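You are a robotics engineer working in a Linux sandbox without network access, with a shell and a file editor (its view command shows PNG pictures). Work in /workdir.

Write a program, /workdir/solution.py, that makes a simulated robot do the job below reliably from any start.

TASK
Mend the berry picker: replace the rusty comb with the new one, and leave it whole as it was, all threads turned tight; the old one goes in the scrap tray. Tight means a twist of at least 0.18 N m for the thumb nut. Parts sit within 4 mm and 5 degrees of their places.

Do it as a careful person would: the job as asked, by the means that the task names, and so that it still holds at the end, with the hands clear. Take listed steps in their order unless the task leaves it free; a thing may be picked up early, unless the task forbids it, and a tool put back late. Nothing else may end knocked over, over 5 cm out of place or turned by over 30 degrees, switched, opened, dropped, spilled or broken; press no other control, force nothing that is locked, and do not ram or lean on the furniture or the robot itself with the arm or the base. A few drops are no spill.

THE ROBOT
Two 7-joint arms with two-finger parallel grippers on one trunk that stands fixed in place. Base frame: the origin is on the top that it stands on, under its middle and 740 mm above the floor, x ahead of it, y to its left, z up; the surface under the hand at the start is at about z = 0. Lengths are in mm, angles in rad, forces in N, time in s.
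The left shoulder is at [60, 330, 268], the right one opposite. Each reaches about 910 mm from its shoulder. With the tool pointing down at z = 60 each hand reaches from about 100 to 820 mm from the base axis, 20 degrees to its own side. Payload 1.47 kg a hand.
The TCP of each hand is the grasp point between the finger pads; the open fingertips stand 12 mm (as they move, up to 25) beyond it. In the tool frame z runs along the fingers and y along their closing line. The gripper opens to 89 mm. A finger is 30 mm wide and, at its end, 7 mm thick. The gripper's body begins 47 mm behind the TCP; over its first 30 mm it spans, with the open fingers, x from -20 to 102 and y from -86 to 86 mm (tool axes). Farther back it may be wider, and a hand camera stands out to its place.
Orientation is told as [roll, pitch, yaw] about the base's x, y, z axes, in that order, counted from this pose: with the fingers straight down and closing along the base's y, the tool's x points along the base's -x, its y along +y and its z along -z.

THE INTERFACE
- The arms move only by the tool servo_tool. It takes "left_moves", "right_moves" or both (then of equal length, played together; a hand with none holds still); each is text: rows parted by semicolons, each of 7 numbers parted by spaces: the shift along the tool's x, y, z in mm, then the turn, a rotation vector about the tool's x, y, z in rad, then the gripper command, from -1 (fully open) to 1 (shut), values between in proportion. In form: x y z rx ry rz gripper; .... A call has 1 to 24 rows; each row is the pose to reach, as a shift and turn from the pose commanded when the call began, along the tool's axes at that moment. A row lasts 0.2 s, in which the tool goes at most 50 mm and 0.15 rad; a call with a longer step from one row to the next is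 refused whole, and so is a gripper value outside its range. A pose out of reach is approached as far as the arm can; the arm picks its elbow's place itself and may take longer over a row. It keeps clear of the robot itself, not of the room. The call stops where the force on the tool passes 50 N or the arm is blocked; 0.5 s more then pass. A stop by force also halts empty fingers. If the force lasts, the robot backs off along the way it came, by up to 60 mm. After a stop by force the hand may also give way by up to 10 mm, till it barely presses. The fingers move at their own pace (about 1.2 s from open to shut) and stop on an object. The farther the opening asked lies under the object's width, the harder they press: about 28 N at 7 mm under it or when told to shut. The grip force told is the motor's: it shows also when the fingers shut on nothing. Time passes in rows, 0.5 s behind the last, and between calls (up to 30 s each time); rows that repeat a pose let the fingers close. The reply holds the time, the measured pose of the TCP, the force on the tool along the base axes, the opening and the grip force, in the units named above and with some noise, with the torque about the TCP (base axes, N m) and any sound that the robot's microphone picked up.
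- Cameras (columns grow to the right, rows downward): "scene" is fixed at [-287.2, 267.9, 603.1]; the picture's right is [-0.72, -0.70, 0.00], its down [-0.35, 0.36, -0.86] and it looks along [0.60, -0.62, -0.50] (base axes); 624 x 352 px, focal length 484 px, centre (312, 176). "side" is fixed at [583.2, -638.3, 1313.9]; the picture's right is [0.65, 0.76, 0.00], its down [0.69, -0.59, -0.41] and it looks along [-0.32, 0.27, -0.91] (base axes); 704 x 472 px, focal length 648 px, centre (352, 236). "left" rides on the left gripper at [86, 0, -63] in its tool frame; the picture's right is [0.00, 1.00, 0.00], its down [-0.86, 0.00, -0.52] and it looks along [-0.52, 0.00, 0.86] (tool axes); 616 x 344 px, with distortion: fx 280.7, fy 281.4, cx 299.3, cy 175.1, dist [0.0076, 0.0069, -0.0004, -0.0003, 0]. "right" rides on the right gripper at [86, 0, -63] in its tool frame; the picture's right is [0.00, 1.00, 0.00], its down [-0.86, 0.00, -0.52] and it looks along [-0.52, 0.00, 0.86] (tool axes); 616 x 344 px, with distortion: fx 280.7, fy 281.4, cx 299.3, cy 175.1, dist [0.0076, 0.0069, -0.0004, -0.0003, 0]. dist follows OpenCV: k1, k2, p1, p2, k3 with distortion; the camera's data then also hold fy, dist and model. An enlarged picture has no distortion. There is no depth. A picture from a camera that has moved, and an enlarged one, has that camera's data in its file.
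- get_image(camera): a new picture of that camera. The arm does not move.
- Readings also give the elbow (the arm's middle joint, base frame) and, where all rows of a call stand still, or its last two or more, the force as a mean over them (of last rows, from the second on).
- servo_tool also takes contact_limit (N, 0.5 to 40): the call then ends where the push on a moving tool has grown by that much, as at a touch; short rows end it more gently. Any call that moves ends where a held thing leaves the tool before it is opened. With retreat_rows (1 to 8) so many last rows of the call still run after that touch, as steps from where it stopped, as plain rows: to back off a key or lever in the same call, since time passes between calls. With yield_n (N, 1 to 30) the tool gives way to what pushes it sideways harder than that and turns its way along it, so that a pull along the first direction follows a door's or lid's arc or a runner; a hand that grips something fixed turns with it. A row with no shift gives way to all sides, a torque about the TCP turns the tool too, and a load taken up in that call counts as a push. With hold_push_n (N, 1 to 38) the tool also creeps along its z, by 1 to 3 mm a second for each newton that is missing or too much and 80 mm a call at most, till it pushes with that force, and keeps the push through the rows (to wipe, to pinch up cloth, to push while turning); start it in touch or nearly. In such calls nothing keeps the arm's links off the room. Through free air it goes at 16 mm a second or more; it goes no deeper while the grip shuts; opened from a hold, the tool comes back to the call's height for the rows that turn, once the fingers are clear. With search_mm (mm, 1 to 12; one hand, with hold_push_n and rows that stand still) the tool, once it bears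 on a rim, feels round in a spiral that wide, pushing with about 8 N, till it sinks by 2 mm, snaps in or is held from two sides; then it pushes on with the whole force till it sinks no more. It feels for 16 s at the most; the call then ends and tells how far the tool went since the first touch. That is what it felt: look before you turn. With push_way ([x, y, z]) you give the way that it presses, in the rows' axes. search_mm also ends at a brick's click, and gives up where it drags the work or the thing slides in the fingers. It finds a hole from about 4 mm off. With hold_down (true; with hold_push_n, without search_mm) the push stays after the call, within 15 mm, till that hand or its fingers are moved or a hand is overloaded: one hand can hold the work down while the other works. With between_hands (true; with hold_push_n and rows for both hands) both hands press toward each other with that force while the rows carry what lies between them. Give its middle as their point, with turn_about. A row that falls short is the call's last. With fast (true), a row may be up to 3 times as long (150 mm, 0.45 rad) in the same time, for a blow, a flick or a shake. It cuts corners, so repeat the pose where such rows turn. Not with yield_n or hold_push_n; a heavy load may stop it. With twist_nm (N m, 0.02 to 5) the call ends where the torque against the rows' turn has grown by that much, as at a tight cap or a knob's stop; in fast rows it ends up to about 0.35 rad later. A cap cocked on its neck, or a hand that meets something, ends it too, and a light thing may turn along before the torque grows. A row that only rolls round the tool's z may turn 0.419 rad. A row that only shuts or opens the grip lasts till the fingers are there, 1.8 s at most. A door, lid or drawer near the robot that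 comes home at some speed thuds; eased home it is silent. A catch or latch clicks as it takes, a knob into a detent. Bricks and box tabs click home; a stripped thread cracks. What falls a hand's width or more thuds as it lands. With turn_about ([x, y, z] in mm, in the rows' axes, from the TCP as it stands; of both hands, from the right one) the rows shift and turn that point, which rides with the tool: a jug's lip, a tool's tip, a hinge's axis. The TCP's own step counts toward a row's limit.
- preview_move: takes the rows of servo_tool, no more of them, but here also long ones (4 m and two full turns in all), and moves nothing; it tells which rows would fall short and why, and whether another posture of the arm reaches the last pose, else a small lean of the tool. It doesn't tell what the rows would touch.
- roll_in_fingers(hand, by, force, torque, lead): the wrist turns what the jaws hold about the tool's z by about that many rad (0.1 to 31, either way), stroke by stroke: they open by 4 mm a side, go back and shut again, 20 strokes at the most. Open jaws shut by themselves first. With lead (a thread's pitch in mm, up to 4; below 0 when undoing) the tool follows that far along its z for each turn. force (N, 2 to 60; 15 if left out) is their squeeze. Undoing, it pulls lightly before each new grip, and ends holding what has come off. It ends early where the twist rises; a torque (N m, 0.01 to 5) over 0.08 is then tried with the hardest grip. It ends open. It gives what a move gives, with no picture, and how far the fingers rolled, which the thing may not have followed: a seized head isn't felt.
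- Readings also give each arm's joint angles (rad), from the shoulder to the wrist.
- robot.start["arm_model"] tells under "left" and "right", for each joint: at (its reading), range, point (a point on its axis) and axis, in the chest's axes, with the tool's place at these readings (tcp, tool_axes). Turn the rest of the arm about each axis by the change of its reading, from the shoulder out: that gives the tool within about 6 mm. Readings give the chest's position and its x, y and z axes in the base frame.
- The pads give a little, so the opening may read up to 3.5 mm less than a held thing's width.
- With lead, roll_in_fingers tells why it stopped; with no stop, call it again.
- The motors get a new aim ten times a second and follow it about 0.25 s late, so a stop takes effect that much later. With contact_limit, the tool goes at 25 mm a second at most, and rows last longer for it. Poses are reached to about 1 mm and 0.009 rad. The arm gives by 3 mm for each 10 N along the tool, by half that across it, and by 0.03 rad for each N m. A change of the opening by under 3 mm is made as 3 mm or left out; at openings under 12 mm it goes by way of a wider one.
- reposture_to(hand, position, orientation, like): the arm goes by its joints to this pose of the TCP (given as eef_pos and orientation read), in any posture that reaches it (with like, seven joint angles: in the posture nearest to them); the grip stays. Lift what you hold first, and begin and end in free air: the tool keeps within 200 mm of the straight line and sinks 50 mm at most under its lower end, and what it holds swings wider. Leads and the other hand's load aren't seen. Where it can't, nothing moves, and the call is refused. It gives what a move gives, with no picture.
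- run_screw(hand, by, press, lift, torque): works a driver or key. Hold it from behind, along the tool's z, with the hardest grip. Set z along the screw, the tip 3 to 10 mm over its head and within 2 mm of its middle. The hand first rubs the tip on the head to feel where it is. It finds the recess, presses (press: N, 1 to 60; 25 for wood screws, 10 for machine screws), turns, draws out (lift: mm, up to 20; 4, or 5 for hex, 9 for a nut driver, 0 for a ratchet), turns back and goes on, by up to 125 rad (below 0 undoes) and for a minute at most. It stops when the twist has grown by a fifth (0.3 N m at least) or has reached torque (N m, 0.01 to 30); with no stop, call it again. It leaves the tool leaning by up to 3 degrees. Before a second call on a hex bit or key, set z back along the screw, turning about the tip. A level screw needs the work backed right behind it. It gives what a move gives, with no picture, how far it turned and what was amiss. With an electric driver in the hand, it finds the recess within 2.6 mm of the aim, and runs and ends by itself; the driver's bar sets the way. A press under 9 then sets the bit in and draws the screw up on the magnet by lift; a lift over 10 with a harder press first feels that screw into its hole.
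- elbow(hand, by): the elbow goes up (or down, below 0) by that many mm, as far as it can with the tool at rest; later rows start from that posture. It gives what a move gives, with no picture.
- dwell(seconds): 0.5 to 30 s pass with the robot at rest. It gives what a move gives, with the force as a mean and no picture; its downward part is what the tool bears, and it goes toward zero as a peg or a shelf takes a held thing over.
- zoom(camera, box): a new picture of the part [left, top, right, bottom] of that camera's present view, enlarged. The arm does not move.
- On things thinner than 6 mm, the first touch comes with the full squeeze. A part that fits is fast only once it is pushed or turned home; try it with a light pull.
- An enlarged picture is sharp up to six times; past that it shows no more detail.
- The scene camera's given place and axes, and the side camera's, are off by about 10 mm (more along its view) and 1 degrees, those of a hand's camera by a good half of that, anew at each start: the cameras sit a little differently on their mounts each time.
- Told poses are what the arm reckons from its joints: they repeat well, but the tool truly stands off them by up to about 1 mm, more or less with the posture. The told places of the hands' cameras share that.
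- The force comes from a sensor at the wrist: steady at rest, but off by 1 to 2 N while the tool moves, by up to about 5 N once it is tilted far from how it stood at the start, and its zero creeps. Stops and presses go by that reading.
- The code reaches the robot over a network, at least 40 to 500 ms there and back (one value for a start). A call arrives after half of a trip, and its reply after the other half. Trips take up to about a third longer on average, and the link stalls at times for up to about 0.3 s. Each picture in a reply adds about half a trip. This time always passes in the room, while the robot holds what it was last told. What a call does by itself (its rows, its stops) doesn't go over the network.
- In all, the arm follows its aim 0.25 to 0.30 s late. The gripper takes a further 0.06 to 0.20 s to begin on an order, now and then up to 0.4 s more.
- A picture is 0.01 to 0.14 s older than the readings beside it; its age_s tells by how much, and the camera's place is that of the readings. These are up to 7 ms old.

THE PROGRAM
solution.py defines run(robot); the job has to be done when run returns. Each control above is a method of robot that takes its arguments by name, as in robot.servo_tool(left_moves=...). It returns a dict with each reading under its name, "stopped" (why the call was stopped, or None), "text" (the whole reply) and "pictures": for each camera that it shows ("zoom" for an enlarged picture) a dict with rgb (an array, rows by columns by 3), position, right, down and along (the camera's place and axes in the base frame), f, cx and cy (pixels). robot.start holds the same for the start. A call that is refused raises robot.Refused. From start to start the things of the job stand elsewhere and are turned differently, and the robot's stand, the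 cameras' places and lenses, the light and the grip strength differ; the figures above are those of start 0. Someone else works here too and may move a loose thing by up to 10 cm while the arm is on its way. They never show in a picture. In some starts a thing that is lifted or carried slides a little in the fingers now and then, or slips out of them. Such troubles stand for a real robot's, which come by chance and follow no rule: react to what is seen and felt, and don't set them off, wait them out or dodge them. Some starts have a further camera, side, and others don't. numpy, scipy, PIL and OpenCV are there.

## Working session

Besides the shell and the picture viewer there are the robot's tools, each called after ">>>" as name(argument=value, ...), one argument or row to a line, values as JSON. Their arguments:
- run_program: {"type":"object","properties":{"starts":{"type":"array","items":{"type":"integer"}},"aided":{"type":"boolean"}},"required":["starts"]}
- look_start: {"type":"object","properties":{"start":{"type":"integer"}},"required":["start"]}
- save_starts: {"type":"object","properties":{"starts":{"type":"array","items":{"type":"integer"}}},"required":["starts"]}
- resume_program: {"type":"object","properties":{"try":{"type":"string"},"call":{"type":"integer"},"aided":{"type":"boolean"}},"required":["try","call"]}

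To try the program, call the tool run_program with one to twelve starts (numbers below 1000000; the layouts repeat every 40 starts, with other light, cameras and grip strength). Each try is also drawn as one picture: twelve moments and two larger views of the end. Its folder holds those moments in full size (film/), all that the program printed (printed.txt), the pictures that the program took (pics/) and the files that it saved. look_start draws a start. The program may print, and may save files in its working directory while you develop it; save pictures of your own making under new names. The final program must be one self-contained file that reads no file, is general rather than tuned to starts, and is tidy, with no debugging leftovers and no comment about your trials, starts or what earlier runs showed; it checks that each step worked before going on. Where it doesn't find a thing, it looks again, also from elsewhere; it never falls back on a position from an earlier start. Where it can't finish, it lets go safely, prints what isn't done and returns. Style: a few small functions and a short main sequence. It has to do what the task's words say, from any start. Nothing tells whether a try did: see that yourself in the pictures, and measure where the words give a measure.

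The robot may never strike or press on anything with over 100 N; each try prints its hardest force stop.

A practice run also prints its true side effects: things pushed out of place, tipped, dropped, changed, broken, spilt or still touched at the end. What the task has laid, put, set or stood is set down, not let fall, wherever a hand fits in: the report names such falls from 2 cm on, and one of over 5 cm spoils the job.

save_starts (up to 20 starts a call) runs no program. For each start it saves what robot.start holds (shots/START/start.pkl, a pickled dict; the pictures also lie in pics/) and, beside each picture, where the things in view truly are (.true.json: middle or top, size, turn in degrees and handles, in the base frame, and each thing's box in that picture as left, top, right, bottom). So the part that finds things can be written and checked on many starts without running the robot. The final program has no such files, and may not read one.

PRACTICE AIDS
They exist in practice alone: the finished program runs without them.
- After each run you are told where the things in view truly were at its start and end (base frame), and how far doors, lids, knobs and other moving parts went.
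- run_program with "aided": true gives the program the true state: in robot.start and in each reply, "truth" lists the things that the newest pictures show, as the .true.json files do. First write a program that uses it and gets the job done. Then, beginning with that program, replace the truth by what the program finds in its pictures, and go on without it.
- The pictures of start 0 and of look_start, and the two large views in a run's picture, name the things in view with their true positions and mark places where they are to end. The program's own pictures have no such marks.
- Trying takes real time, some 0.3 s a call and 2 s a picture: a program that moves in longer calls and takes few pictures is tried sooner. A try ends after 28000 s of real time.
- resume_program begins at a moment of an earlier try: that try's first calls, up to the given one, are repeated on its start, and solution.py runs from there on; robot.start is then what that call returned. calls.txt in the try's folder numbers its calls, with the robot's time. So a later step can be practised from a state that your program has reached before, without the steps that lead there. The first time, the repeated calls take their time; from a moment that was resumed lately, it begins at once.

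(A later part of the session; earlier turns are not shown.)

>>> run_program(
  starts=[200,201,202,203,204,205,206,207,208,209,210,211],
  aided=false,
)

```text
start 200: the program ran to its end; ended at 1240 s after 572 calls; force stops 0; side effects: none; picture: runs/035_start200/film.png
truly, at the start (base frame, mm): new comb middle [307.0, -287.0, 7.0], turned -89.0 degrees; picker hood middle [215.0, -100.0, 51.0], turned -90.0 degrees; picker handle middle [217.0, -100.0, 106.0], turned -90.0 degrees; thumb nut middle [170.0, -54.0, 92.0], turned -90.0 degrees; thumb nut middle [170.0, -146.0, 92.0], turned -90.0 degrees; rusty comb middle [128.0, -100.0, 19.0], turned -90.0 degrees; scrap tray top [222.0, -539.0, 4.0], turned -76.0 degrees; picker leaflet middle [541.0, -199.0, 133.0], turned -86.0 degrees; picker sole middle [215.0, -100.0, 49.0], turned -90.0 degrees; scrap tray middle [222.0, -539.0, 11.0], turned -76.0 degrees; berry punnet middle [570.0, 200.0, 35.0], turned -90.0 degrees; berry punnet middle [570.0, -700.0, 35.0], turned -90.0 degrees
truly, at the end (base frame, mm): new comb middle [129.0, -102.0, 19.0], turned -89.0 degrees; picker hood middle [215.0, -99.0, 51.0], turned -89.0 degrees; picker handle middle [217.0, -100.0, 106.0], turned -89.0 degrees; thumb nut middle [169.0, -55.0, 92.0], turned -159.0 degrees; thumb nut middle [171.0, -147.0, 92.0], turned 165.0 degrees; rusty comb middle [217.0, -538.0, 11.0], turned -75.0 degrees; scrap tray top [222.0, -539.0, 4.0], turned -76.0 degrees; picker sole middle [215.0, -100.0, 49.0], turned -89.0 degrees; picker leaflet middle [541.0, -199.0, 133.0], turned -86.0 degrees
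The picker is mended.

start 201: the program ran to its end; ended at 1533 s after 1462 calls; force stops 0; side effects: none; picture: runs/035_start201/film.png
truly, at the start (base frame, mm): new comb middle [181.0, 65.0, 7.0], turned -9.0 degrees; picker hood middle [265.0, 250.0, 51.0], turned -90.0 degrees; picker handle middle [267.0, 250.0, 106.0], turned -90.0 degrees; thumb nut middle [220.0, 296.0, 92.0], turned -90.0 degrees; thumb nut middle [220.0, 204.0, 92.0], turned -90.0 degrees; rusty comb middle [178.0, 250.0, 19.0], turned -90.0 degrees; scrap tray top [188.0, -144.0, 4.0], turned -87.0 degrees; picker leaflet middle [576.0, 172.0, 133.0], turned -92.0 degrees; berry punnet middle [620.0, 550.0, 35.0], turned -90.0 degrees; picker sole middle [265.0, 250.0, 49.0], turned -90.0 degrees; scrap tray middle [188.0, -144.0, 11.0], turned -87.0 degrees
truly, at the end (base frame, mm): new comb middle [352.0, 250.0, 19.0], turned 90.0 degrees; picker hood middle [265.0, 249.0, 51.0], turned 90.0 degrees; picker handle middle [262.0, 249.0, 106.0], turned 90.0 degrees; thumb nut middle [348.0, -300.0, 9.0], turned -64.0 degrees; thumb nut middle [304.0, 430.0, 9.0], turned -52.0 degrees; rusty comb middle [194.0, -146.0, 11.0], turned 90.0 degrees; scrap tray top [188.0, -144.0, 4.0], turned -87.0 degrees; picker sole middle [265.0, 249.0, 49.0], turned 90.0 degrees; picker leaflet middle [576.0, 172.0, 133.0], turned -92.0 degrees
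Stopped: the thumb nut is not to be found within reach. Not done: fit (thumb nut), fit (thumb nut), turn_round (picker)

start 202: the program ran to its end; ended at 1211 s after 587 calls; force stops 0; side effects: none; picture: runs/035_start202/film.png
truly, at the start (base frame, mm): new comb middle [314.0, -296.0, 7.0], turned 117.0 degrees; picker hood middle [215.0, -100.0, 51.0], turned -90.0 degrees; picker handle middle [217.0, -100.0, 106.0], turned -90.0 degrees; thumb nut middle [170.0, -54.0, 92.0], turned -90.0 degrees; thumb nut middle [170.0, -146.0, 92.0], turned -90.0 degrees; rusty comb middle [128.0, -100.0, 19.0], turned -90.0 degrees; scrap tray top [263.0, -524.0, 4.0], turned -71.0 degrees; picker leaflet middle [548.0, -174.0, 133.0], turned -93.0 degrees; berry punnet middle [570.0, 200.0, 35.0], turned -90.0 degrees; picker sole middle [215.0, -100.0, 49.0], turned -90.0 degrees; scrap tray middle [263.0, -524.0, 11.0], turned -71.0 degrees
truly, at the end (base frame, mm): new comb middle [130.0, -100.0, 19.0], turned -89.0 degrees; picker hood middle [216.0, -100.0, 51.0], turned -89.0 degrees; picker handle middle [217.0, -99.0, 106.0], turned -90.0 degrees; thumb nut middle [170.0, -54.0, 92.0], turned 172.0 degrees; thumb nut middle [171.0, -146.0, 92.0], turned -150.0 degrees; rusty comb middle [263.0, -524.0, 11.0], turned -67.0 degrees; scrap tray top [263.0, -524.0, 4.0], turned -71.0 degrees; picker sole middle [215.0, -100.0, 49.0], turned -90.0 degrees; picker leaflet middle [548.0, -174.0, 133.0], turned -93.0 degrees
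The picker is mended.

start 203: the program ran to its end; ended at 703 s after 348 calls; force stops 0; side effects: none; picture: runs/035_start203/film.png
truly, at the start (base frame, mm): new comb middle [214.0, 70.0, 7.0], turned 89.0 degrees; picker hood middle [265.0, 250.0, 51.0], turned -90.0 degrees; picker handle middle [267.0, 250.0, 106.0], turned -90.0 degrees; thumb nut middle [220.0, 296.0, 92.0], turned -90.0 degrees; thumb nut middle [220.0, 204.0, 92.0], turned -90.0 degrees; rusty comb middle [178.0, 250.0, 19.0], turned -90.0 degrees; scrap tray top [179.0, -188.0, 4.0], turned -96.0 degrees; picker leaflet middle [537.0, 115.0, 133.0], turned -102.0 degrees; berry punnet middle [620.0, 550.0, 35.0], turned -90.0 degrees; picker sole middle [265.0, 250.0, 49.0], turned -90.0 degrees; scrap tray middle [179.0, -188.0, 11.0], turned -96.0 degrees
truly, at the end (base frame, mm): new comb middle [214.0, 70.0, 7.0], turned 89.0 degrees; picker hood middle [384.0, -177.0, 39.0], turned -139.0 degrees; picker handle middle [326.0, -359.0, 32.0], turned -171.0 degrees; thumb nut middle [427.0, -298.0, 9.0], turned -132.0 degrees; thumb nut middle [430.0, -428.0, 9.0], turned -126.0 degrees; rusty comb middle [339.0, 42.0, 7.0], turned 179.0 degrees; scrap tray top [179.0, -188.0, 4.0], turned -96.0 degrees; picker leaflet middle [537.0, 115.0, 133.0], turned -102.0 degrees; scrap tray middle [179.0, -188.0, 11.0], turned -96.0 degrees; picker sole middle [266.0, 249.0, 49.0], turned 90.0 degrees
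Stopped: the rusty comb is not in the tray. Not done: scrap (rusty comb), fit (new comb), fit (hood), fit (handle), fit (thumb nut), fit (thumb nut), turn_round (picker)

start 204: the program ran to its end; ended at 1810 s after 778 calls; force stops 0; side effects: none; picture: runs/035_start204/film.png
truly, at the start (base frame, mm): new comb middle [228.0, 88.0, 7.0], turned -99.0 degrees; picker hood middle [265.0, 250.0, 51.0], turned -90.0 degrees; picker handle middle [267.0, 250.0, 106.0], turned -90.0 degrees; thumb nut middle [220.0, 296.0, 92.0], turned -90.0 degrees; thumb nut middle [220.0, 204.0, 92.0], turned -90.0 degrees; rusty comb middle [178.0, 250.0, 19.0], turned -90.0 degrees; scrap tray top [188.0, -129.0, 4.0], turned -75.0 degrees; picker leaflet middle [512.0, 125.0, 133.0], turned -90.0 degrees; picker sole middle [265.0, 250.0, 49.0], turned -90.0 degrees; scrap tray middle [188.0, -129.0, 11.0], turned -75.0 degrees; berry punnet middle [620.0, 550.0, 35.0], turned -90.0 degrees
truly, at the end (base frame, mm): new comb middle [352.0, 250.0, 19.0], turned 90.0 degrees; picker hood middle [265.0, 249.0, 51.0], turned 90.0 degrees; picker handle middle [263.0, 249.0, 106.0], turned 90.0 degrees; thumb nut middle [311.0, 204.0, 92.0], turned -157.0 degrees; thumb nut middle [311.0, 295.0, 92.0], turned 14.0 degrees; rusty comb middle [192.0, -126.0, 11.0], turned 105.0 degrees; scrap tray top [188.0, -129.0, 4.0], turned -75.0 degrees; picker sole middle [266.0, 249.0, 49.0], turned 90.0 degrees; picker leaflet middle [512.0, 125.0, 133.0], turned -90.0 degrees
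Stopped: the nut did not come down on the handle. Not done: fit (thumb nut), turn_round (picker)

start 205: the program ran to its end; ended at 1455 s after 673 calls; force stops 0; side effects: none; picture: runs/035_start205/film.png
truly, at the start (base frame, mm): new comb middle [240.0, 55.0, 7.0], turned -159.0 degrees; picker hood middle [265.0, 250.0, 51.0], turned -90.0 degrees; picker handle middle [267.0, 250.0, 106.0], turned -90.0 degrees; thumb nut middle [220.0, 296.0, 92.0], turned -90.0 degrees; thumb nut middle [220.0, 204.0, 92.0], turned -90.0 degrees; rusty comb middle [178.0, 250.0, 19.0], turned -90.0 degrees; scrap tray top [373.0, -173.0, 4.0], turned -79.0 degrees; picker leaflet middle [538.0, 164.0, 133.0], turned -99.0 degrees; picker sole middle [265.0, 250.0, 49.0], turned -90.0 degrees; scrap tray middle [373.0, -173.0, 11.0], turned -79.0 degrees
truly, at the end (base frame, mm): new comb middle [178.0, 249.0, 19.0], turned -89.0 degrees; picker hood middle [264.0, 250.0, 51.0], turned -89.0 degrees; picker handle middle [266.0, 250.0, 106.0], turned -90.0 degrees; thumb nut middle [219.0, 296.0, 92.0], turned -121.0 degrees; thumb nut middle [220.0, 204.0, 92.0], turned 156.0 degrees; rusty comb middle [385.0, -173.0, 11.0], turned 105.0 degrees; scrap tray top [373.0, -173.0, 4.0], turned -79.0 degrees; picker sole middle [265.0, 250.0, 49.0], turned -89.0 degrees; picker leaflet middle [538.0, 164.0, 133.0], turned -99.0 degrees
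The picker is mended.

start 206: the program ran to its end; ended at 1450 s after 648 calls; force stops 0; side effects: none; picture: runs/035_start206/film.png
truly, at the start (base frame, mm): new comb middle [389.0, 100.0, 7.0], turned -81.0 degrees; picker hood middle [265.0, 250.0, 51.0], turned -90.0 degrees; picker handle middle [267.0, 250.0, 106.0], turned -90.0 degrees; thumb nut middle [220.0, 296.0, 92.0], turned -90.0 degrees; thumb nut middle [220.0, 204.0, 92.0], turned -90.0 degrees; rusty comb middle [178.0, 250.0, 19.0], turned -90.0 degrees; scrap tray top [212.0, -120.0, 4.0], turned -105.0 degrees; berry punnet middle [620.0, 550.0, 35.0], turned -90.0 degrees; picker leaflet middle [608.0, 179.0, 133.0], turned -93.0 degrees; scrap tray middle [212.0, -120.0, 11.0], turned -105.0 degrees; picker sole middle [265.0, 250.0, 49.0], turned -90.0 degrees
truly, at the end (base frame, mm): new comb middle [177.0, 250.0, 19.0], turned -89.0 degrees; picker hood middle [264.0, 252.0, 51.0], turned -90.0 degrees; picker handle middle [265.0, 252.0, 106.0], turned -90.0 degrees; thumb nut middle [219.0, 297.0, 92.0], turned -162.0 degrees; thumb nut middle [219.0, 205.0, 92.0], turned -60.0 degrees; rusty comb middle [218.0, -121.0, 11.0], turned 75.0 degrees; scrap tray top [212.0, -120.0, 4.0], turned -105.0 degrees; picker sole middle [264.0, 251.0, 49.0], turned -90.0 degrees; picker leaflet middle [608.0, 179.0, 133.0], turned -93.0 degrees
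The picker is mended.

start 207: the program ran to its end; ended at 1274 s after 659 calls; force stops 0; side effects: none; picture: runs/035_start207/film.png
truly, at the start (base frame, mm): new comb middle [226.0, 70.0, 7.0], turned 140.0 degrees; picker hood middle [265.0, 250.0, 51.0], turned -90.0 degrees; picker handle middle [267.0, 250.0, 106.0], turned -90.0 degrees; thumb nut middle [220.0, 296.0, 92.0], turned -90.0 degrees; thumb nut middle [220.0, 204.0, 92.0], turned -90.0 degrees; rusty comb middle [178.0, 250.0, 19.0], turned -90.0 degrees; scrap tray top [316.0, -179.0, 4.0], turned -57.0 degrees; picker leaflet middle [563.0, 149.0, 133.0], turned -91.0 degrees; picker sole middle [265.0, 250.0, 49.0], turned -90.0 degrees; berry punnet middle [620.0, 550.0, 35.0], turned -90.0 degrees; scrap tray middle [316.0, -179.0, 11.0], turned -57.0 degrees
truly, at the end (base frame, mm): new comb middle [177.0, 251.0, 19.0], turned -90.0 degrees; picker hood middle [265.0, 251.0, 51.0], turned -90.0 degrees; picker handle middle [267.0, 251.0, 106.0], turned -90.0 degrees; thumb nut middle [219.0, 297.0, 92.0], turned 154.0 degrees; thumb nut middle [219.0, 205.0, 92.0], turned 171.0 degrees; rusty comb middle [322.0, -177.0, 11.0], turned 120.0 degrees; scrap tray top [316.0, -179.0, 4.0], turned -57.0 degrees; picker sole middle [264.0, 251.0, 49.0], turned -90.0 degrees; picker leaflet middle [563.0, 149.0, 133.0], turned -91.0 degrees
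The picker is mended.

start 208: the program ran to its end; ended at 1265 s after 582 calls; force stops 0; side effects: none; picture: runs/035_start208/film.png
truly, at the start (base frame, mm): new comb middle [218.0, -264.0, 7.0], turned 166.0 degrees; picker hood middle [215.0, -100.0, 51.0], turned -90.0 degrees; picker handle middle [217.0, -100.0, 106.0], turned -90.0 degrees; thumb nut middle [170.0, -54.0, 92.0], turned -90.0 degrees; thumb nut middle [170.0, -146.0, 92.0], turned -90.0 degrees; rusty comb middle [128.0, -100.0, 19.0], turned -90.0 degrees; picker leaflet middle [445.0, -312.0, 133.0], turned -82.0 degrees; berry punnet middle [570.0, -700.0, 35.0], turned -90.0 degrees; picker sole middle [215.0, -100.0, 49.0], turned -90.0 degrees; berry punnet middle [570.0, 200.0, 35.0], turned -90.0 degrees; scrap tray middle [95.0, -514.0, 11.0], turned -123.0 degrees
truly, at the end (base frame, mm): new comb middle [128.0, -102.0, 19.0], turned -89.0 degrees; picker hood middle [215.0, -100.0, 51.0], turned -89.0 degrees; picker handle middle [217.0, -100.0, 106.0], turned -89.0 degrees; thumb nut middle [169.0, -55.0, 92.0], turned -153.0 degrees; thumb nut middle [171.0, -147.0, 92.0], turned -91.0 degrees; rusty comb middle [87.0, -513.0, 11.0], turned -120.0 degrees; scrap tray top [95.0, -514.0, 4.0], turned -123.0 degrees; picker sole middle [215.0, -100.0, 49.0], turned -89.0 degrees; picker leaflet middle [445.0, -312.0, 133.0], turned -82.0 degrees
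The picker is mended.

start 209: the program ran to its end; ended at 1366 s after 720 calls; force stops 0; side effects: none; picture: runs/035_start209/film.png
truly, at the start (base frame, mm): new comb middle [121.0, 57.0, 7.0], turned -1.0 degrees; picker hood middle [265.0, 250.0, 51.0], turned -90.0 degrees; picker handle middle [267.0, 250.0, 106.0], turned -90.0 degrees; thumb nut middle [220.0, 296.0, 92.0], turned -90.0 degrees; thumb nut middle [220.0, 204.0, 92.0], turned -90.0 degrees; rusty comb middle [178.0, 250.0, 19.0], turned -90.0 degrees; scrap tray top [274.0, -160.0, 4.0], turned -68.0 degrees; picker leaflet middle [594.0, 75.0, 133.0], turned -86.0 degrees; picker sole middle [265.0, 250.0, 49.0], turned -90.0 degrees; scrap tray middle [274.0, -160.0, 11.0], turned -68.0 degrees; berry punnet middle [620.0, 550.0, 35.0], turned -90.0 degrees
truly, at the end (base frame, mm): new comb middle [177.0, 250.0, 19.0], turned -89.0 degrees; picker hood middle [264.0, 251.0, 51.0], turned -90.0 degrees; picker handle middle [267.0, 250.0, 106.0], turned -90.0 degrees; thumb nut middle [219.0, 297.0, 92.0], turned 6.0 degrees; thumb nut middle [219.0, 205.0, 92.0], turned -158.0 degrees; rusty comb middle [281.0, -157.0, 11.0], turned 112.0 degrees; scrap tray top [274.0, -160.0, 4.0], turned -68.0 degrees; picker sole middle [264.0, 251.0, 49.0], turned -90.0 degrees; picker leaflet middle [594.0, 75.0, 133.0], turned -86.0 degrees
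The picker is mended.

start 210: the program ran to its end; ended at 1497 s after 651 calls; force stops 0; side effects: none; picture: runs/035_start210/film.png
truly, at the start (base frame, mm): new comb middle [179.0, 95.0, 7.0], turned -2.0 degrees; picker hood middle [265.0, 250.0, 51.0], turned -90.0 degrees; picker handle middle [267.0, 250.0, 106.0], turned -90.0 degrees; thumb nut middle [220.0, 296.0, 92.0], turned -90.0 degrees; thumb nut middle [220.0, 204.0, 92.0], turned -90.0 degrees; rusty comb middle [178.0, 250.0, 19.0], turned -90.0 degrees; scrap tray top [269.0, -143.0, 4.0], turned -90.0 degrees; picker leaflet middle [553.0, 68.0, 133.0], turned -81.0 degrees; berry punnet middle [620.0, 550.0, 35.0], turned -90.0 degrees; picker sole middle [265.0, 250.0, 49.0], turned -90.0 degrees; scrap tray middle [269.0, -143.0, 11.0], turned -90.0 degrees
truly, at the end (base frame, mm): new comb middle [179.0, 251.0, 19.0], turned -89.0 degrees; picker hood middle [264.0, 251.0, 51.0], turned -90.0 degrees; picker handle middle [266.0, 251.0, 106.0], turned -89.0 degrees; thumb nut middle [219.0, 296.0, 92.0], turned -124.0 degrees; thumb nut middle [220.0, 204.0, 92.0], turned -109.0 degrees; rusty comb middle [279.0, -144.0, 11.0], turned 90.0 degrees; scrap tray top [269.0, -143.0, 4.0], turned -90.0 degrees; picker sole middle [264.0, 251.0, 49.0], turned -90.0 degrees; picker leaflet middle [553.0, 68.0, 133.0], turned -81.0 degrees
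The picker is mended.

start 211: the program ran to its end; ended at 1815 s after 667 calls; force stops 0; side effects: none; picture: runs/035_start211/film.png
truly, at the start (base frame, mm): new comb middle [176.0, 64.0, 7.0], turned 39.0 degrees; picker hood middle [265.0, 250.0, 51.0], turned -90.0 degrees; picker handle middle [267.0, 250.0, 106.0], turned -90.0 degrees; thumb nut middle [220.0, 296.0, 92.0], turned -90.0 degrees; thumb nut middle [220.0, 204.0, 92.0], turned -90.0 degrees; rusty comb middle [178.0, 250.0, 19.0], turned -90.0 degrees; scrap tray top [286.0, -159.0, 4.0], turned -89.0 degrees; picker leaflet middle [580.0, 102.0, 133.0], turned -90.0 degrees; berry punnet middle [620.0, 550.0, 35.0], turned -90.0 degrees; scrap tray middle [286.0, -159.0, 11.0], turned -89.0 degrees; picker sole middle [265.0, 250.0, 49.0], turned -90.0 degrees
truly, at the end (base frame, mm): new comb middle [351.0, 249.0, 19.0], turned 90.0 degrees; picker hood middle [265.0, 249.0, 51.0], turned 90.0 degrees; picker handle middle [262.0, 249.0, 106.0], turned 89.0 degrees; thumb nut middle [364.0, -402.0, 9.0], turned -114.0 degrees; thumb nut middle [310.0, 295.0, 93.0], turned -102.0 degrees; rusty comb middle [295.0, -159.0, 11.0], turned 89.0 degrees; scrap tray top [286.0, -159.0, 4.0], turned -89.0 degrees; picker sole middle [265.0, 249.0, 49.0], turned 90.0 degrees; picker leaflet middle [580.0, 102.0, 133.0], turned -90.0 degrees
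Stopped: the nut did not come down on the handle. Not done: fit (thumb nut), fit (thumb nut), turn_round (picker)
```

```bash
cd /workdir; cat sh.sh; ls runs/035_start201 | head; wc -l runs/035_start20[134]/calls.txt; sed -n 1,5p runs/035_start203/calls.txt | cut -c1-300; tail -70 runs/035_start203/calls.txt | cut -c1-220
```

```text
#!/bin/bash
# sh.sh run from to [width]
awk -v a=$2 -v b=$3 '$1>=a && $1<=b' /workdir/runs/$1/log.txt | grep -v -E ' spin | exact |TRUE (scrap|berry)' | sed -E 's/stopped in row/STOP/; s/the force on the tool changed by as much as was asked; the commanded pose now lies.*//; s/, / /g; s/ +/ /g; s/np.float64//; s/array//; s/ T\[[^]]*\]//; s/(right|left) hand out of reach approached as far as the arm can://' | cut -c1-${4:-200}
calls.txt
film
film.png
pics
printed.txt
solution.py
 1462 runs/035_start201/calls.txt
  348 runs/035_start203/calls.txt
  778 runs/035_start204/calls.txt
 2588 total
1 1.4 s servo_tool
2 2.6 s servo_tool
3 6.6 s reposture_to
4 8.0 s servo_tool
5 11.8 s reposture_to
279 567.1 s get_image
280 571.2 s servo_tool
281 573.1 s servo_tool
282 574.2 s dwell
283 574.2 s get_image
284 578.4 s servo_tool
285 580.8 s servo_tool
286 581.9 s dwell
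287 581.9 s get_image
288 585.3 s preview_move
289 585.4 s preview_move
290 585.4 s preview_move
291 585.5 s preview_move
292 586.3 s servo_tool
293 588.1 s servo_tool
294 589.2 s dwell
295 589.2 s get_image
296 593.1 s servo_tool
297 595.0 s servo_tool
298 596.0 s dwell
299 596.1 s get_image
300 600.1 s servo_tool
301 602.6 s servo_tool
302 603.6 s dwell
303 603.7 s get_image
304 607.1 s preview_move
305 607.2 s preview_move
306 607.2 s preview_move
307 607.3 s preview_move
308 608.1 s servo_tool
309 609.9 s servo_tool
310 611.0 s dwell
311 611.0 s get_image
312 614.8 s servo_tool
313 616.6 s servo_tool
314 617.6 s dwell
315 617.7 s get_image
316 621.5 s servo_tool
317 624.0 s servo_tool
318 625.0 s dwell
319 625.1 s get_image
320 628.2 s preview_move
321 628.2 s preview_move
322 628.3 s preview_move
323 628.4 s preview_move
324 629.2 s servo_tool
325 631.0 s servo_tool
326 632.0 s dwell
327 632.1 s get_image
328 635.9 s servo_tool
329 637.8 s servo_tool
330 638.8 s dwell
331 638.9 s get_image
332 642.8 s servo_tool
333 645.2 s servo_tool
334 646.3 s dwell
335 646.3 s get_image
336 650.4 s servo_tool
337 655.8 s servo_tool
338 661.3 s servo_tool
339 666.7 s servo_tool
340 672.2 s servo_tool
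341 677.6 s servo_tool
342 683.1 s servo_tool
343 688.5 s servo_tool
344 689.5 s dwell
345 691.0 s servo_tool
346 696.4 s servo_tool
347 701.8 s servo_tool
348 703.0 s servo_tool
```

View /workdir/runs/035_start203/film.png

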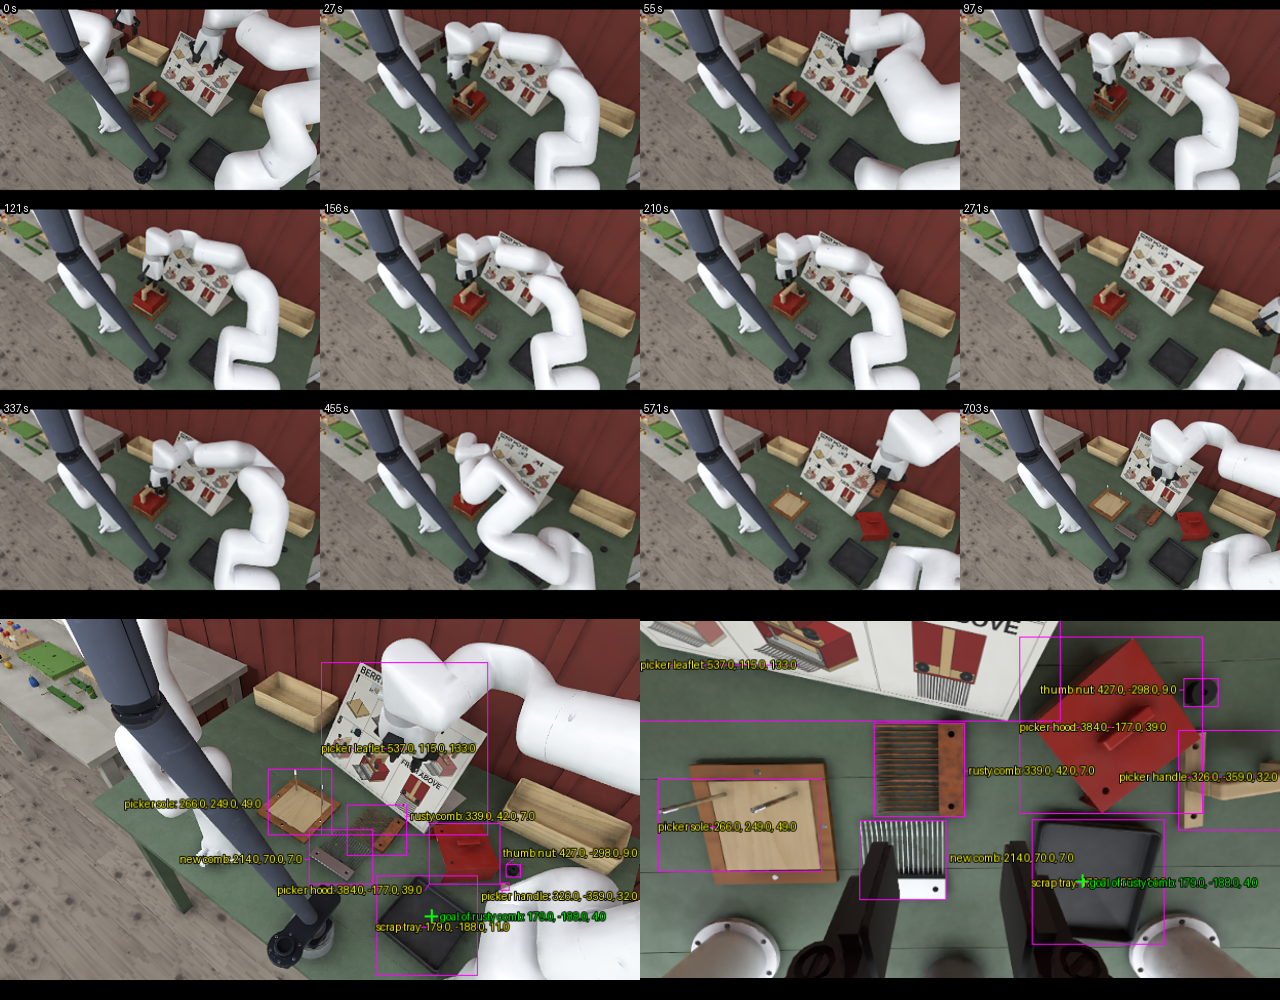

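```bash
cd /workdir; awk 'NR>=560{printf "%s:%.1f:%s  ", $1, $2-p, substr($4,1,5)} {p=$2}' runs/035_start204/calls.txt | fold -w 220; echo; echo; awk 'NR>=500{printf "%s:%.1f:%s  ", $1, $2-p, substr($4,1,5)} {p=$2}' runs/035_start211/calls.txt | fold -w 220; ls runs/035_start204/pics | tail -20; ls -d runs/*_start43 runs/*_start44 runs/*_start51
```

```text
560:0.9:servo  561:3.5:servo  562:1.1:dwell  563:0.1:zoom  564:1.2:servo  565:1.6:servo  566:0.9:servo  567:1.1:dwell  568:3.1:servo  569:1.4:servo  570:8.4:servo  571:8.5:servo  572:10.0:servo  573:8.6:servo  574:8.7:se
rvo  575:9.2:servo  576:9.0:servo  577:9.1:servo  578:8.8:servo  579:8.7:servo  580:4.4:servo  581:1.2:dwell  582:1.2:servo  583:0.9:servo  584:13.9:roll_  585:1.1:dwell  586:1.7:servo  587:1.4:servo  588:14.4:roll_  589
:1.2:dwell  590:1.2:servo  591:1.4:servo  592:1.1:dwell  593:0.2:zoom  594:0.2:zoom  595:0.2:previ  596:1.3:servo  597:4.8:servo  598:1.1:dwell  599:0.2:zoom  600:1.7:servo  601:5.2:servo  602:1.2:dwell  603:0.1:zoom  60
4:1.3:servo  605:0.9:servo  606:0.8:servo  607:1.2:dwell  608:0.8:servo  609:1.1:dwell  610:0.9:servo  611:1.1:dwell  612:3.1:servo  613:1.6:servo  614:1.9:servo  615:1.1:dwell  616:1.2:dwell  617:0.1:zoom  618:5.3:servo
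  619:1.2:dwell  620:1.1:dwell  621:0.1:zoom  622:1.2:servo  623:0.8:servo  624:1.2:dwell  625:0.8:servo  626:1.2:dwell  627:2.4:servo  628:2.1:servo  629:1.4:servo  630:1.3:servo  631:1.0:servo  632:1.1:servo  633:1.0:s
ervo  634:1.2:dwell  635:0.1:zoom  636:1.0:servo  637:3.4:servo  638:1.1:dwell  639:0.2:zoom  640:1.1:servo  641:1.7:servo  642:0.9:servo  643:1.1:dwell  644:3.0:servo  645:1.5:servo  646:8.4:servo  647:8.9:servo  648:9.
2:servo  649:9.0:servo  650:8.7:servo  651:8.0:servo  652:8.8:servo  653:8.5:servo  654:8.9:servo  655:8.7:servo  656:9.0:servo  657:8.5:servo  658:8.8:servo  659:8.6:servo  660:8.7:servo  661:1.0:servo  662:2.2:servo  6
63:0.9:servo  664:4.6:servo  665:1.2:dwell  666:0.1:get_i  667:2.0:servo  668:3.2:servo  669:1.3:servo  670:1.1:dwell  671:0.1:zoom  672:1.0:servo  673:3.6:servo  674:1.2:dwell  675:0.1:zoom  676:1.2:servo  677:1.6:servo
  678:0.8:servo  679:1.2:dwell  680:0.8:servo  681:1.2:dwell  682:0.8:servo  683:1.2:dwell  684:3.0:servo  685:1.4:servo  686:7.9:servo  687:8.5:servo  688:8.6:servo  689:8.4:servo  690:9.0:servo  691:8.5:servo  692:8.6:
servo  693:8.8:servo  694:8.3:servo  695:8.8:servo  696:8.9:servo  697:8.8:servo  698:8.7:servo  699:8.0:servo  700:8.9:servo  701:1.0:servo  702:1.5:servo  703:0.8:servo  704:4.2:servo  705:1.1:dwell  706:0.1:get_i  707
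:2.1:servo  708:3.0:servo  709:1.3:servo  710:1.1:dwell  711:0.1:zoom  712:1.0:servo  713:3.7:servo  714:1.1:dwell  715:0.1:zoom  716:1.2:servo  717:1.6:servo  718:1.0:servo  719:1.1:dwell  720:1.1:servo  721:1.1:dwell  
722:3.0:servo  723:1.5:servo  724:8.2:servo  725:9.0:servo  726:8.9:servo  727:9.0:servo  728:8.3:servo  729:9.4:servo  730:8.5:servo  731:8.6:servo  732:8.5:servo  733:9.0:servo  734:9.3:servo  735:9.2:servo  736:9.2:se
rvo  737:8.9:servo  738:8.0:servo  739:1.1:servo  740:1.4:servo  741:0.9:servo  742:3.8:servo  743:1.1:dwell  744:0.2:get_i  745:2.0:servo  746:3.0:servo  747:1.3:servo  748:1.1:dwell  749:0.2:zoom  750:0.9:servo  751:3.
7:servo  752:1.1:dwell  753:0.1:zoom  754:1.2:servo  755:1.6:servo  756:0.9:servo  757:1.1:dwell  758:3.1:servo  759:1.6:servo  760:8.4:servo  761:8.4:servo  762:8.7:servo  763:9.1:servo  764:8.2:servo  765:9.4:servo  76
6:8.8:servo  767:9.1:servo  768:8.4:servo  769:8.3:servo  770:8.8:servo  771:8.3:servo  772:9.0:servo  773:8.5:servo  774:9.2:servo  775:1.1:servo  776:1.4:servo  777:5.5:servo  778:3.4:servo  

500:2.2:servo  501:1.5:dwell  502:1.4:dwell  503:0.4:zoom  504:5.6:servo  505:1.5:dwell  506:1.4:dwell  507:0.4:zoom  508:1.8:servo  509:1.2:servo  510:1.4:dwell  511:1.3:servo  512:1.4:dwell  513:1.3:servo  514:1.5:dwel
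l  515:2.7:servo  516:2.4:servo  517:1.7:servo  518:1.6:servo  519:1.4:servo  520:1.4:servo  521:1.5:servo  522:1.5:dwell  523:0.4:zoom  524:1.4:servo  525:3.8:servo  526:1.4:dwell  527:0.5:zoom  528:1.7:servo  529:2.0:s
ervo  530:1.2:servo  531:1.4:dwell  532:1.1:servo  533:1.5:dwell  534:1.1:servo  535:1.6:dwell  536:3.4:servo  537:2.0:servo  538:8.6:servo  539:8.9:servo  540:9.4:servo  541:8.8:servo  542:8.6:servo  543:9.8:servo  544:
8.9:servo  545:8.8:servo  546:9.2:servo  547:9.3:servo  548:9.3:servo  549:9.0:servo  550:9.2:servo  551:9.2:servo  552:8.8:servo  553:1.4:servo  554:1.9:servo  555:1.2:servo  556:4.2:servo  557:1.6:dwell  558:0.4:get_i 
 559:2.4:servo  560:3.6:servo  561:1.6:servo  562:1.5:dwell  563:0.5:zoom  564:1.4:servo  565:4.0:servo  566:1.4:dwell  567:0.4:zoom  568:1.6:servo  569:2.0:servo  570:1.2:servo  571:1.4:dwell  572:1.2:servo  573:1.5:dwe
ll  574:3.4:servo  575:1.8:servo  576:8.7:servo  577:9.2:servo  578:8.8:servo  579:9.2:servo  580:9.6:servo  581:8.7:servo  582:8.8:servo  583:8.6:servo  584:9.2:servo  585:8.6:servo  586:9.3:servo  587:9.6:servo  588:8.
5:servo  589:9.4:servo  590:8.5:servo  591:1.5:servo  592:1.8:servo  593:1.1:servo  594:4.3:servo  595:1.4:dwell  596:0.4:get_i  597:2.5:servo  598:3.4:servo  599:1.6:servo  600:1.5:dwell  601:0.4:zoom  602:1.5:servo  60
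3:4.0:servo  604:1.5:dwell  605:0.4:zoom  606:1.7:servo  607:2.0:servo  608:1.1:servo  609:1.5:dwell  610:3.4:servo  611:2.0:servo  612:8.4:servo  613:9.3:servo  614:9.1:servo  615:9.2:servo  616:8.8:servo  617:9.0:servo
  618:9.0:servo  619:9.3:servo  620:9.4:servo  621:9.0:servo  622:8.7:servo  623:9.2:servo  624:9.9:servo  625:9.8:servo  626:9.2:servo  627:1.3:servo  628:1.8:servo  629:1.2:servo  630:4.2:servo  631:1.5:dwell  632:0.4:
get_i  633:2.5:servo  634:3.4:servo  635:1.6:servo  636:1.4:dwell  637:0.5:zoom  638:1.5:servo  639:3.9:servo  640:1.6:dwell  641:0.4:zoom  642:1.7:servo  643:2.0:servo  644:1.3:servo  645:1.4:dwell  646:3.4:servo  647:1
.9:servo  648:8.8:servo  649:9.2:servo  650:9.2:servo  651:9.0:servo  652:9.2:servo  653:8.8:servo  654:9.2:servo  655:8.6:servo  656:9.3:servo  657:9.6:servo  658:9.3:servo  659:9.2:servo  660:9.2:servo  661:8.8:servo  
662:8.9:servo  663:1.4:servo  664:1.8:servo  665:5.7:servo  666:3.2:servo  667:1.4:dwell  694_zoom.json
694_zoom.png
723_right.json
723_right.png
729_zoom.json
729_zoom.png
733_zoom.json
733_zoom.png
766_right.json
766_right.png
771_zoom.json
771_zoom.png
775_zoom.json
775_zoom.png
806_right.json
806_right.png
811_zoom.json
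811_zoom.png
815_zoom.json
815_zoom.png
runs/022_start43
runs/027_start44
runs/028_start43
runs/028_start44
runs/029_start43
runs/029_start44
runs/029_start51
runs/030_start43
```

View /workdir/runs/035_start204/film.png

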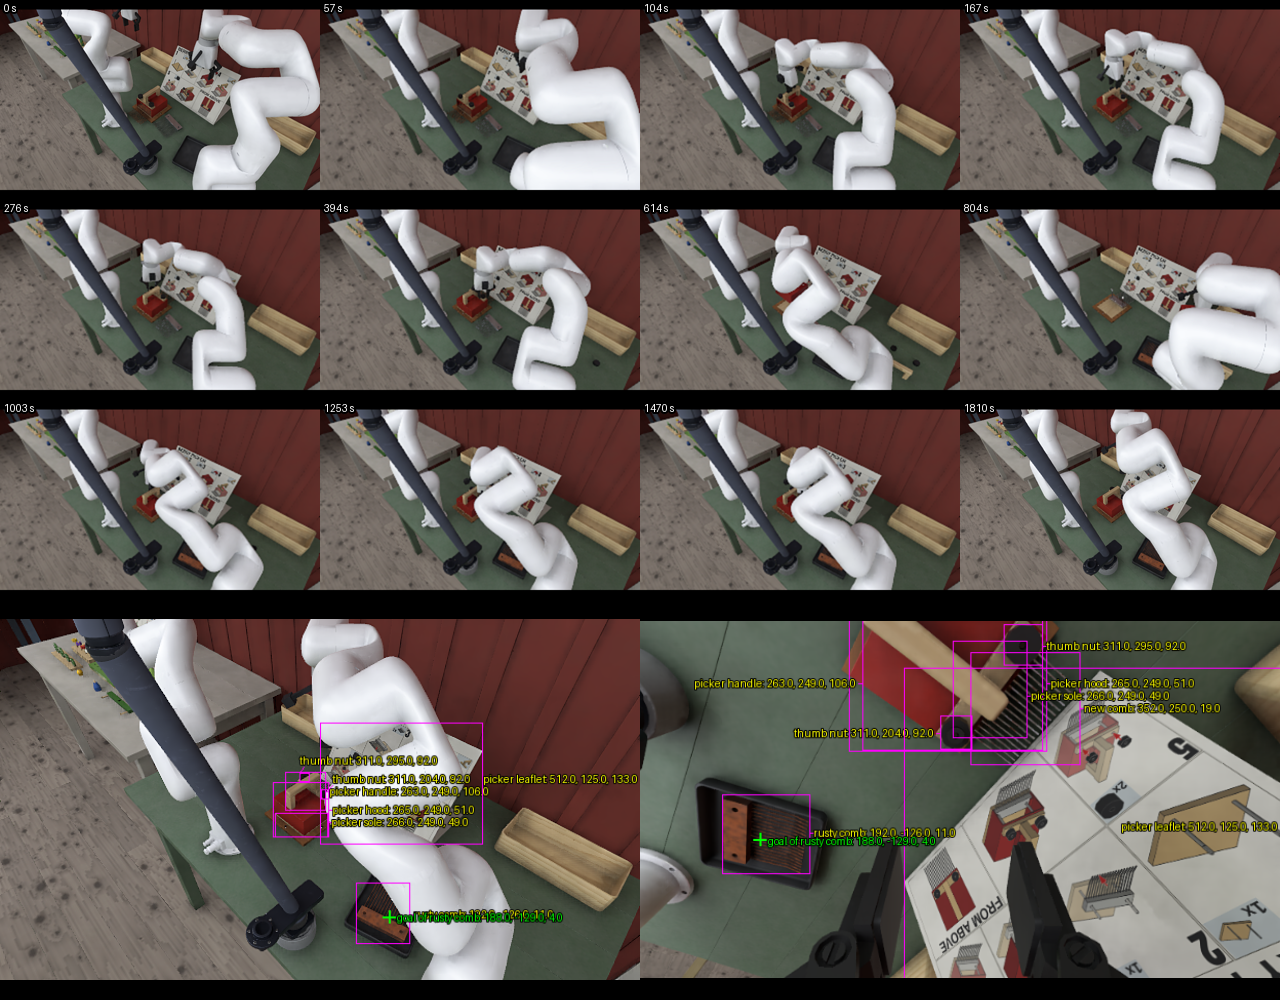

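View /workdir/runs/035_start201/film.png

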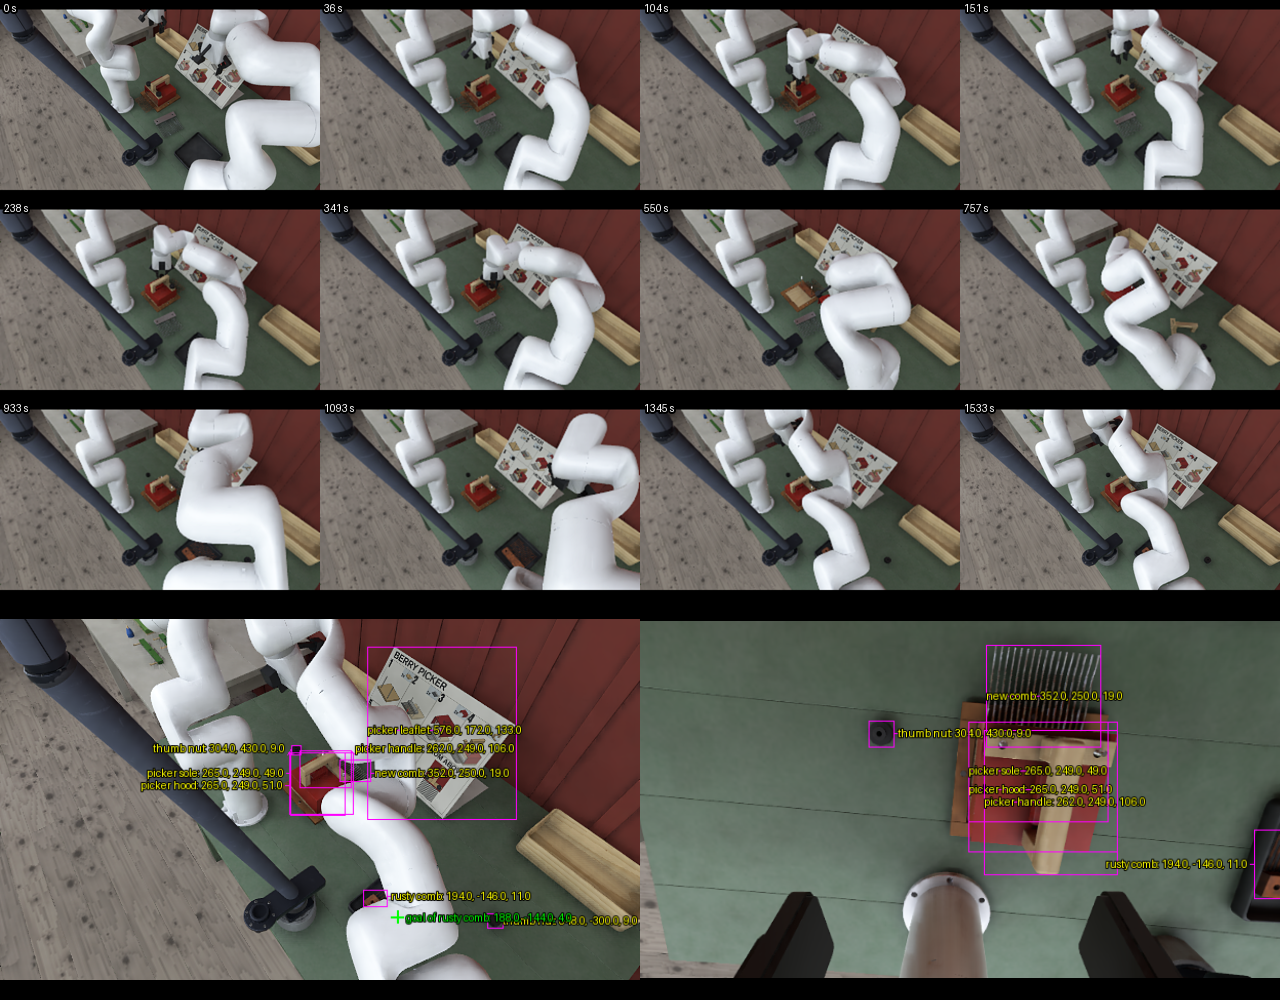

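```bash
cd /workdir; awk 'NR>=455 && NR<=640{printf "%s:%.0f:%.1f:%s  ", $1, $2, $2-p, substr($4,1,5)} {p=$2}' runs/035_start201/calls.txt | fold -w 220; echo; for r in 028_start43 029_start43 030_start43; do echo $r; grep -A40 "== . scrap" runs/$r/log.txt | grep -E "preview|tray|feel|TROUBLE" | cut -c1-420; done
```

```text
455:837:0.9:servo  456:838:1.2:dwell  457:839:0.8:servo  458:840:1.2:dwell  459:841:0.9:servo  460:842:1.1:dwell  461:845:3.1:servo  462:847:1.6:servo  463:849:2.2:servo  464:850:1.1:dwell  465:851:1.2:dwell  466:852:0.1
:zoom  467:857:5.6:servo  468:858:1.3:servo  469:860:1.1:dwell  470:861:1.2:dwell  471:861:0.1:zoom  472:862:1.2:servo  473:863:0.8:servo  474:864:1.2:dwell  475:865:0.9:servo  476:866:1.1:dwell  477:867:0.9:servo  478:8
68:1.1:dwell  479:870:2.5:servo  480:873:2.2:servo  481:874:1.1:dwell  482:875:1.5:servo  483:877:1.3:servo  484:878:1.0:servo  485:879:1.3:servo  486:880:1.0:servo  487:881:1.2:dwell  488:881:0.1:zoom  489:882:1.2:servo
  490:886:3.5:servo  491:887:1.1:dwell  492:887:0.2:zoom  493:888:1.1:servo  494:889:1.1:servo  495:890:1.0:servo  496:891:0.9:servo  497:894:3.1:servo  498:896:1.1:dwell  499:896:0.1:get_i  500:899:3.3:servo  501:900:1.
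2:dwell  502:900:0.1:zoom  503:900:0.3:zoom  504:901:0.2:previ  505:902:1.7:servo  506:904:1.6:servo  507:905:1.1:servo  508:906:1.1:dwell  509:906:0.1:zoom  510:907:1.0:servo  511:908:0.9:servo  512:912:3.3:servo  513:9
13:1.1:dwell  514:913:0.1:get_i  515:913:0.4:previ  516:913:0.1:previ  517:913:0.2:previ  518:914:0.1:previ  519:914:0.2:previ  520:914:0.1:previ  521:914:0.2:previ  522:914:0.1:previ  523:914:0.2:previ  524:914:0.1:prev
i  525:915:0.2:previ  526:915:0.1:previ  527:915:0.2:previ  528:915:0.5:previ  529:916:0.1:previ  530:916:0.2:previ  531:916:0.1:previ  532:916:0.2:previ  533:916:0.1:previ  534:916:0.2:previ  535:916:0.1:previ  536:917:
0.2:previ  537:917:0.1:previ  538:917:0.2:previ  539:917:0.1:previ  540:917:0.2:previ  541:917:0.1:previ  542:918:0.2:previ  543:918:0.1:previ  544:918:0.2:previ  545:918:0.1:previ  546:918:0.1:previ  547:918:0.2:previ  
548:918:0.1:previ  549:918:0.2:previ  550:919:0.2:previ  551:919:0.1:previ  552:919:0.2:previ  553:919:0.1:previ  554:919:0.2:previ  555:920:0.2:previ  556:920:0.1:previ  557:920:0.2:previ  558:920:0.1:previ  559:920:0.2
:previ  560:920:0.1:previ  561:920:0.2:previ  562:921:1.0:servo  563:923:1.7:servo  564:924:1.1:dwell  565:924:0.2:get_i  566:925:0.3:previ  567:925:0.2:previ  568:925:0.1:previ  569:925:0.2:previ  570:925:0.1:previ  571
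:926:0.2:previ  572:926:0.1:previ  573:926:0.2:previ  574:926:0.1:previ  575:926:0.2:previ  576:926:0.1:previ  577:926:0.2:previ  578:926:0.1:previ  579:927:0.9:servo  580:929:1.9:servo  581:930:1.1:dwell  582:931:0.2:ge
t_i  583:931:0.3:previ  584:931:0.2:previ  585:931:0.1:previ  586:931:0.2:previ  587:932:0.1:previ  588:932:0.2:previ  589:932:0.1:previ  590:932:0.2:previ  591:932:0.1:previ  592:932:0.1:previ  593:932:0.2:previ  594:93
2:0.1:previ  595:933:0.2:previ  596:934:0.9:servo  597:935:1.8:servo  598:937:1.2:dwell  599:937:0.1:get_i  600:937:0.4:previ  601:939:1.7:servo  602:944:5.5:servo  603:946:1.2:dwell  604:946:0.1:zoom  605:947:1.0:servo 
 606:947:0.2:previ  607:947:0.1:previ  608:947:0.2:previ  609:947:0.1:previ  610:947:0.2:previ  611:948:0.1:previ  612:948:0.1:previ  613:948:0.2:previ  614:948:0.1:previ  615:948:0.2:previ  616:948:0.1:previ  617:948:0.
2:previ  618:948:0.1:previ  619:949:0.2:previ  620:950:0.8:servo  621:951:1.2:dwell  622:956:5.7:servo  623:958:1.1:servo  624:959:1.1:dwell  625:959:0.2:get_i  626:960:1.1:servo  627:962:1.8:servo  628:963:1.1:dwell  62
9:963:0.2:get_i  630:964:0.5:previ  631:964:0.1:previ  632:965:1.7:servo  633:969:3.5:servo  634:970:1.1:dwell  635:970:0.2:zoom  636:971:0.9:servo  637:972:1.5:servo  638:977:4.2:servo  639:978:1.2:dwell  640:978:0.1:ge
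t_i  
028_start43
029_start43
 261  629.5   lookout tray [(0.96, [177.0, -192.0, 3.01])]
 275  658.5   feel 43.0 True [312.0, 249.1, 43.2] [0.0, -0.002, 1.567] F[-0.1, -0.5, 0.9] T[0.06, -0.05, 0.0] w46.8 g0.2 
 277  665.8   feel 130.0 True [311.3, 249.0, 130.9] [0.0, -0.002, 1.566] F[0.0, -0.9, -1.2] T[0.11, 0.01, 0.0] w32.3 g28.2 
 290  681.0   lookout tray []
 294  692.5   lookout tray [(0.58, [249.0, -624.0, 2.88])]
 298  704.3   lookout tray [(0.84, [183.0, -198.0, 3.01])]
 302  717.2   lookout tray [(0.6, [162.0, -186.0, 3.01])]
 306  731.8   lookout tray [(0.96, [180.0, -195.0, 4.58])]
 306  731.8   TROUBLE the rusty comb is not in the tray [330.0, 150.7, 380.1] [0.007, 0.3, -3.136] F[-0.1, -0.7, -1.2] T[0.05, 0.01, 0.03] w32.3 g27.5 
 318  758.5   feel 44.2 True [185.8, -158.3, 44.5] [-0.005, 0.002, -0.129] F[-0.2, -0.6, -1.2] T[0.1, -0.05, 0.01] w32.3 g28.2 
030_start43
 270  649.3   lookout tray [(0.96, [183.0, -189.0, 3.01])]
 280  672.6   feel 43.0 True [311.8, 249.5, 43.4] [-0.003, -0.002, 1.569] F[0.2, -0.7, 0.6] T[0.07, 0.0, 0.01] w47.2 g0.1 
 282  679.8   feel 130.0 True [312.1, 249.4, 131.0] [-0.003, -0.002, 1.567] F[0.4, -0.6, -1.3] T[0.06, 0.08, 0.01] w32.1 g27.5 
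 288  683.9   preview [ 147. -184.   34.] 1.45 4 right hand would fall short: row 4 (row 4: the arm would meet the robot's body; short by 98.0 mm and 0.0 rad; another posture of the arm reaches the last pose)
 289  683.9   preview [ 178. -225.   34.] 3.02 5 right hand would fall short: row 5 (row 5: the arm would meet the robot's body; short by 85.0 mm and 0.0 rad; another posture of the arm reaches the last pose)
 290  683.9   preview [ 188. -153.   34.] 6.16 10 right hand would fall short: row 7, 8, 9, 10 (row 7: the arm would meet the robot's body; short by 11.0 mm and 1.344 rad; another posture of the arm reaches the last pose)
 299  706.0   feel 44.4 True [219.2, -193.2, 44.9] [-0.004, -0.005, -1.687] F[0.0, -0.7, -0.8] T[0.1, -0.06, 0.01] w32.1 g27.3 
 301  710.8   feel 28.4 False [219.6, -193.2, 35.0] [-0.004, -0.007, -1.688] F[-0.5, -0.9, 0.9] T[0.07, -0.12, 0.01] w32.1 g28.4 
 307  721.0   lookout tray [(0.94, [183.0, -189.0, 4.58])]
 315  738.8   feel 190.0 True [173.8, 71.6, 189.8] [0.0, -0.005, 1.569] F[-0.1, -0.7, 0.5] T[0.08, -0.04, 0.01] w52.4 g0.0 
 320  748.2   feel 81.0 True [174.9, 71.4, 81.0] [-0.003, 0.001, 1.553] F[-0.3, -0.9, 0.5] T[0.12, -0.07, 0.01] w52.4 g0.1 
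 331  769.0   feel 190.0 True [78.5, 83.0, 190.1] [0.002, 0.008, 1.967] F[-0.3, -1.3, 0.5] T[0.17, -0.07, 0.01] w52.4 g0.1 
```

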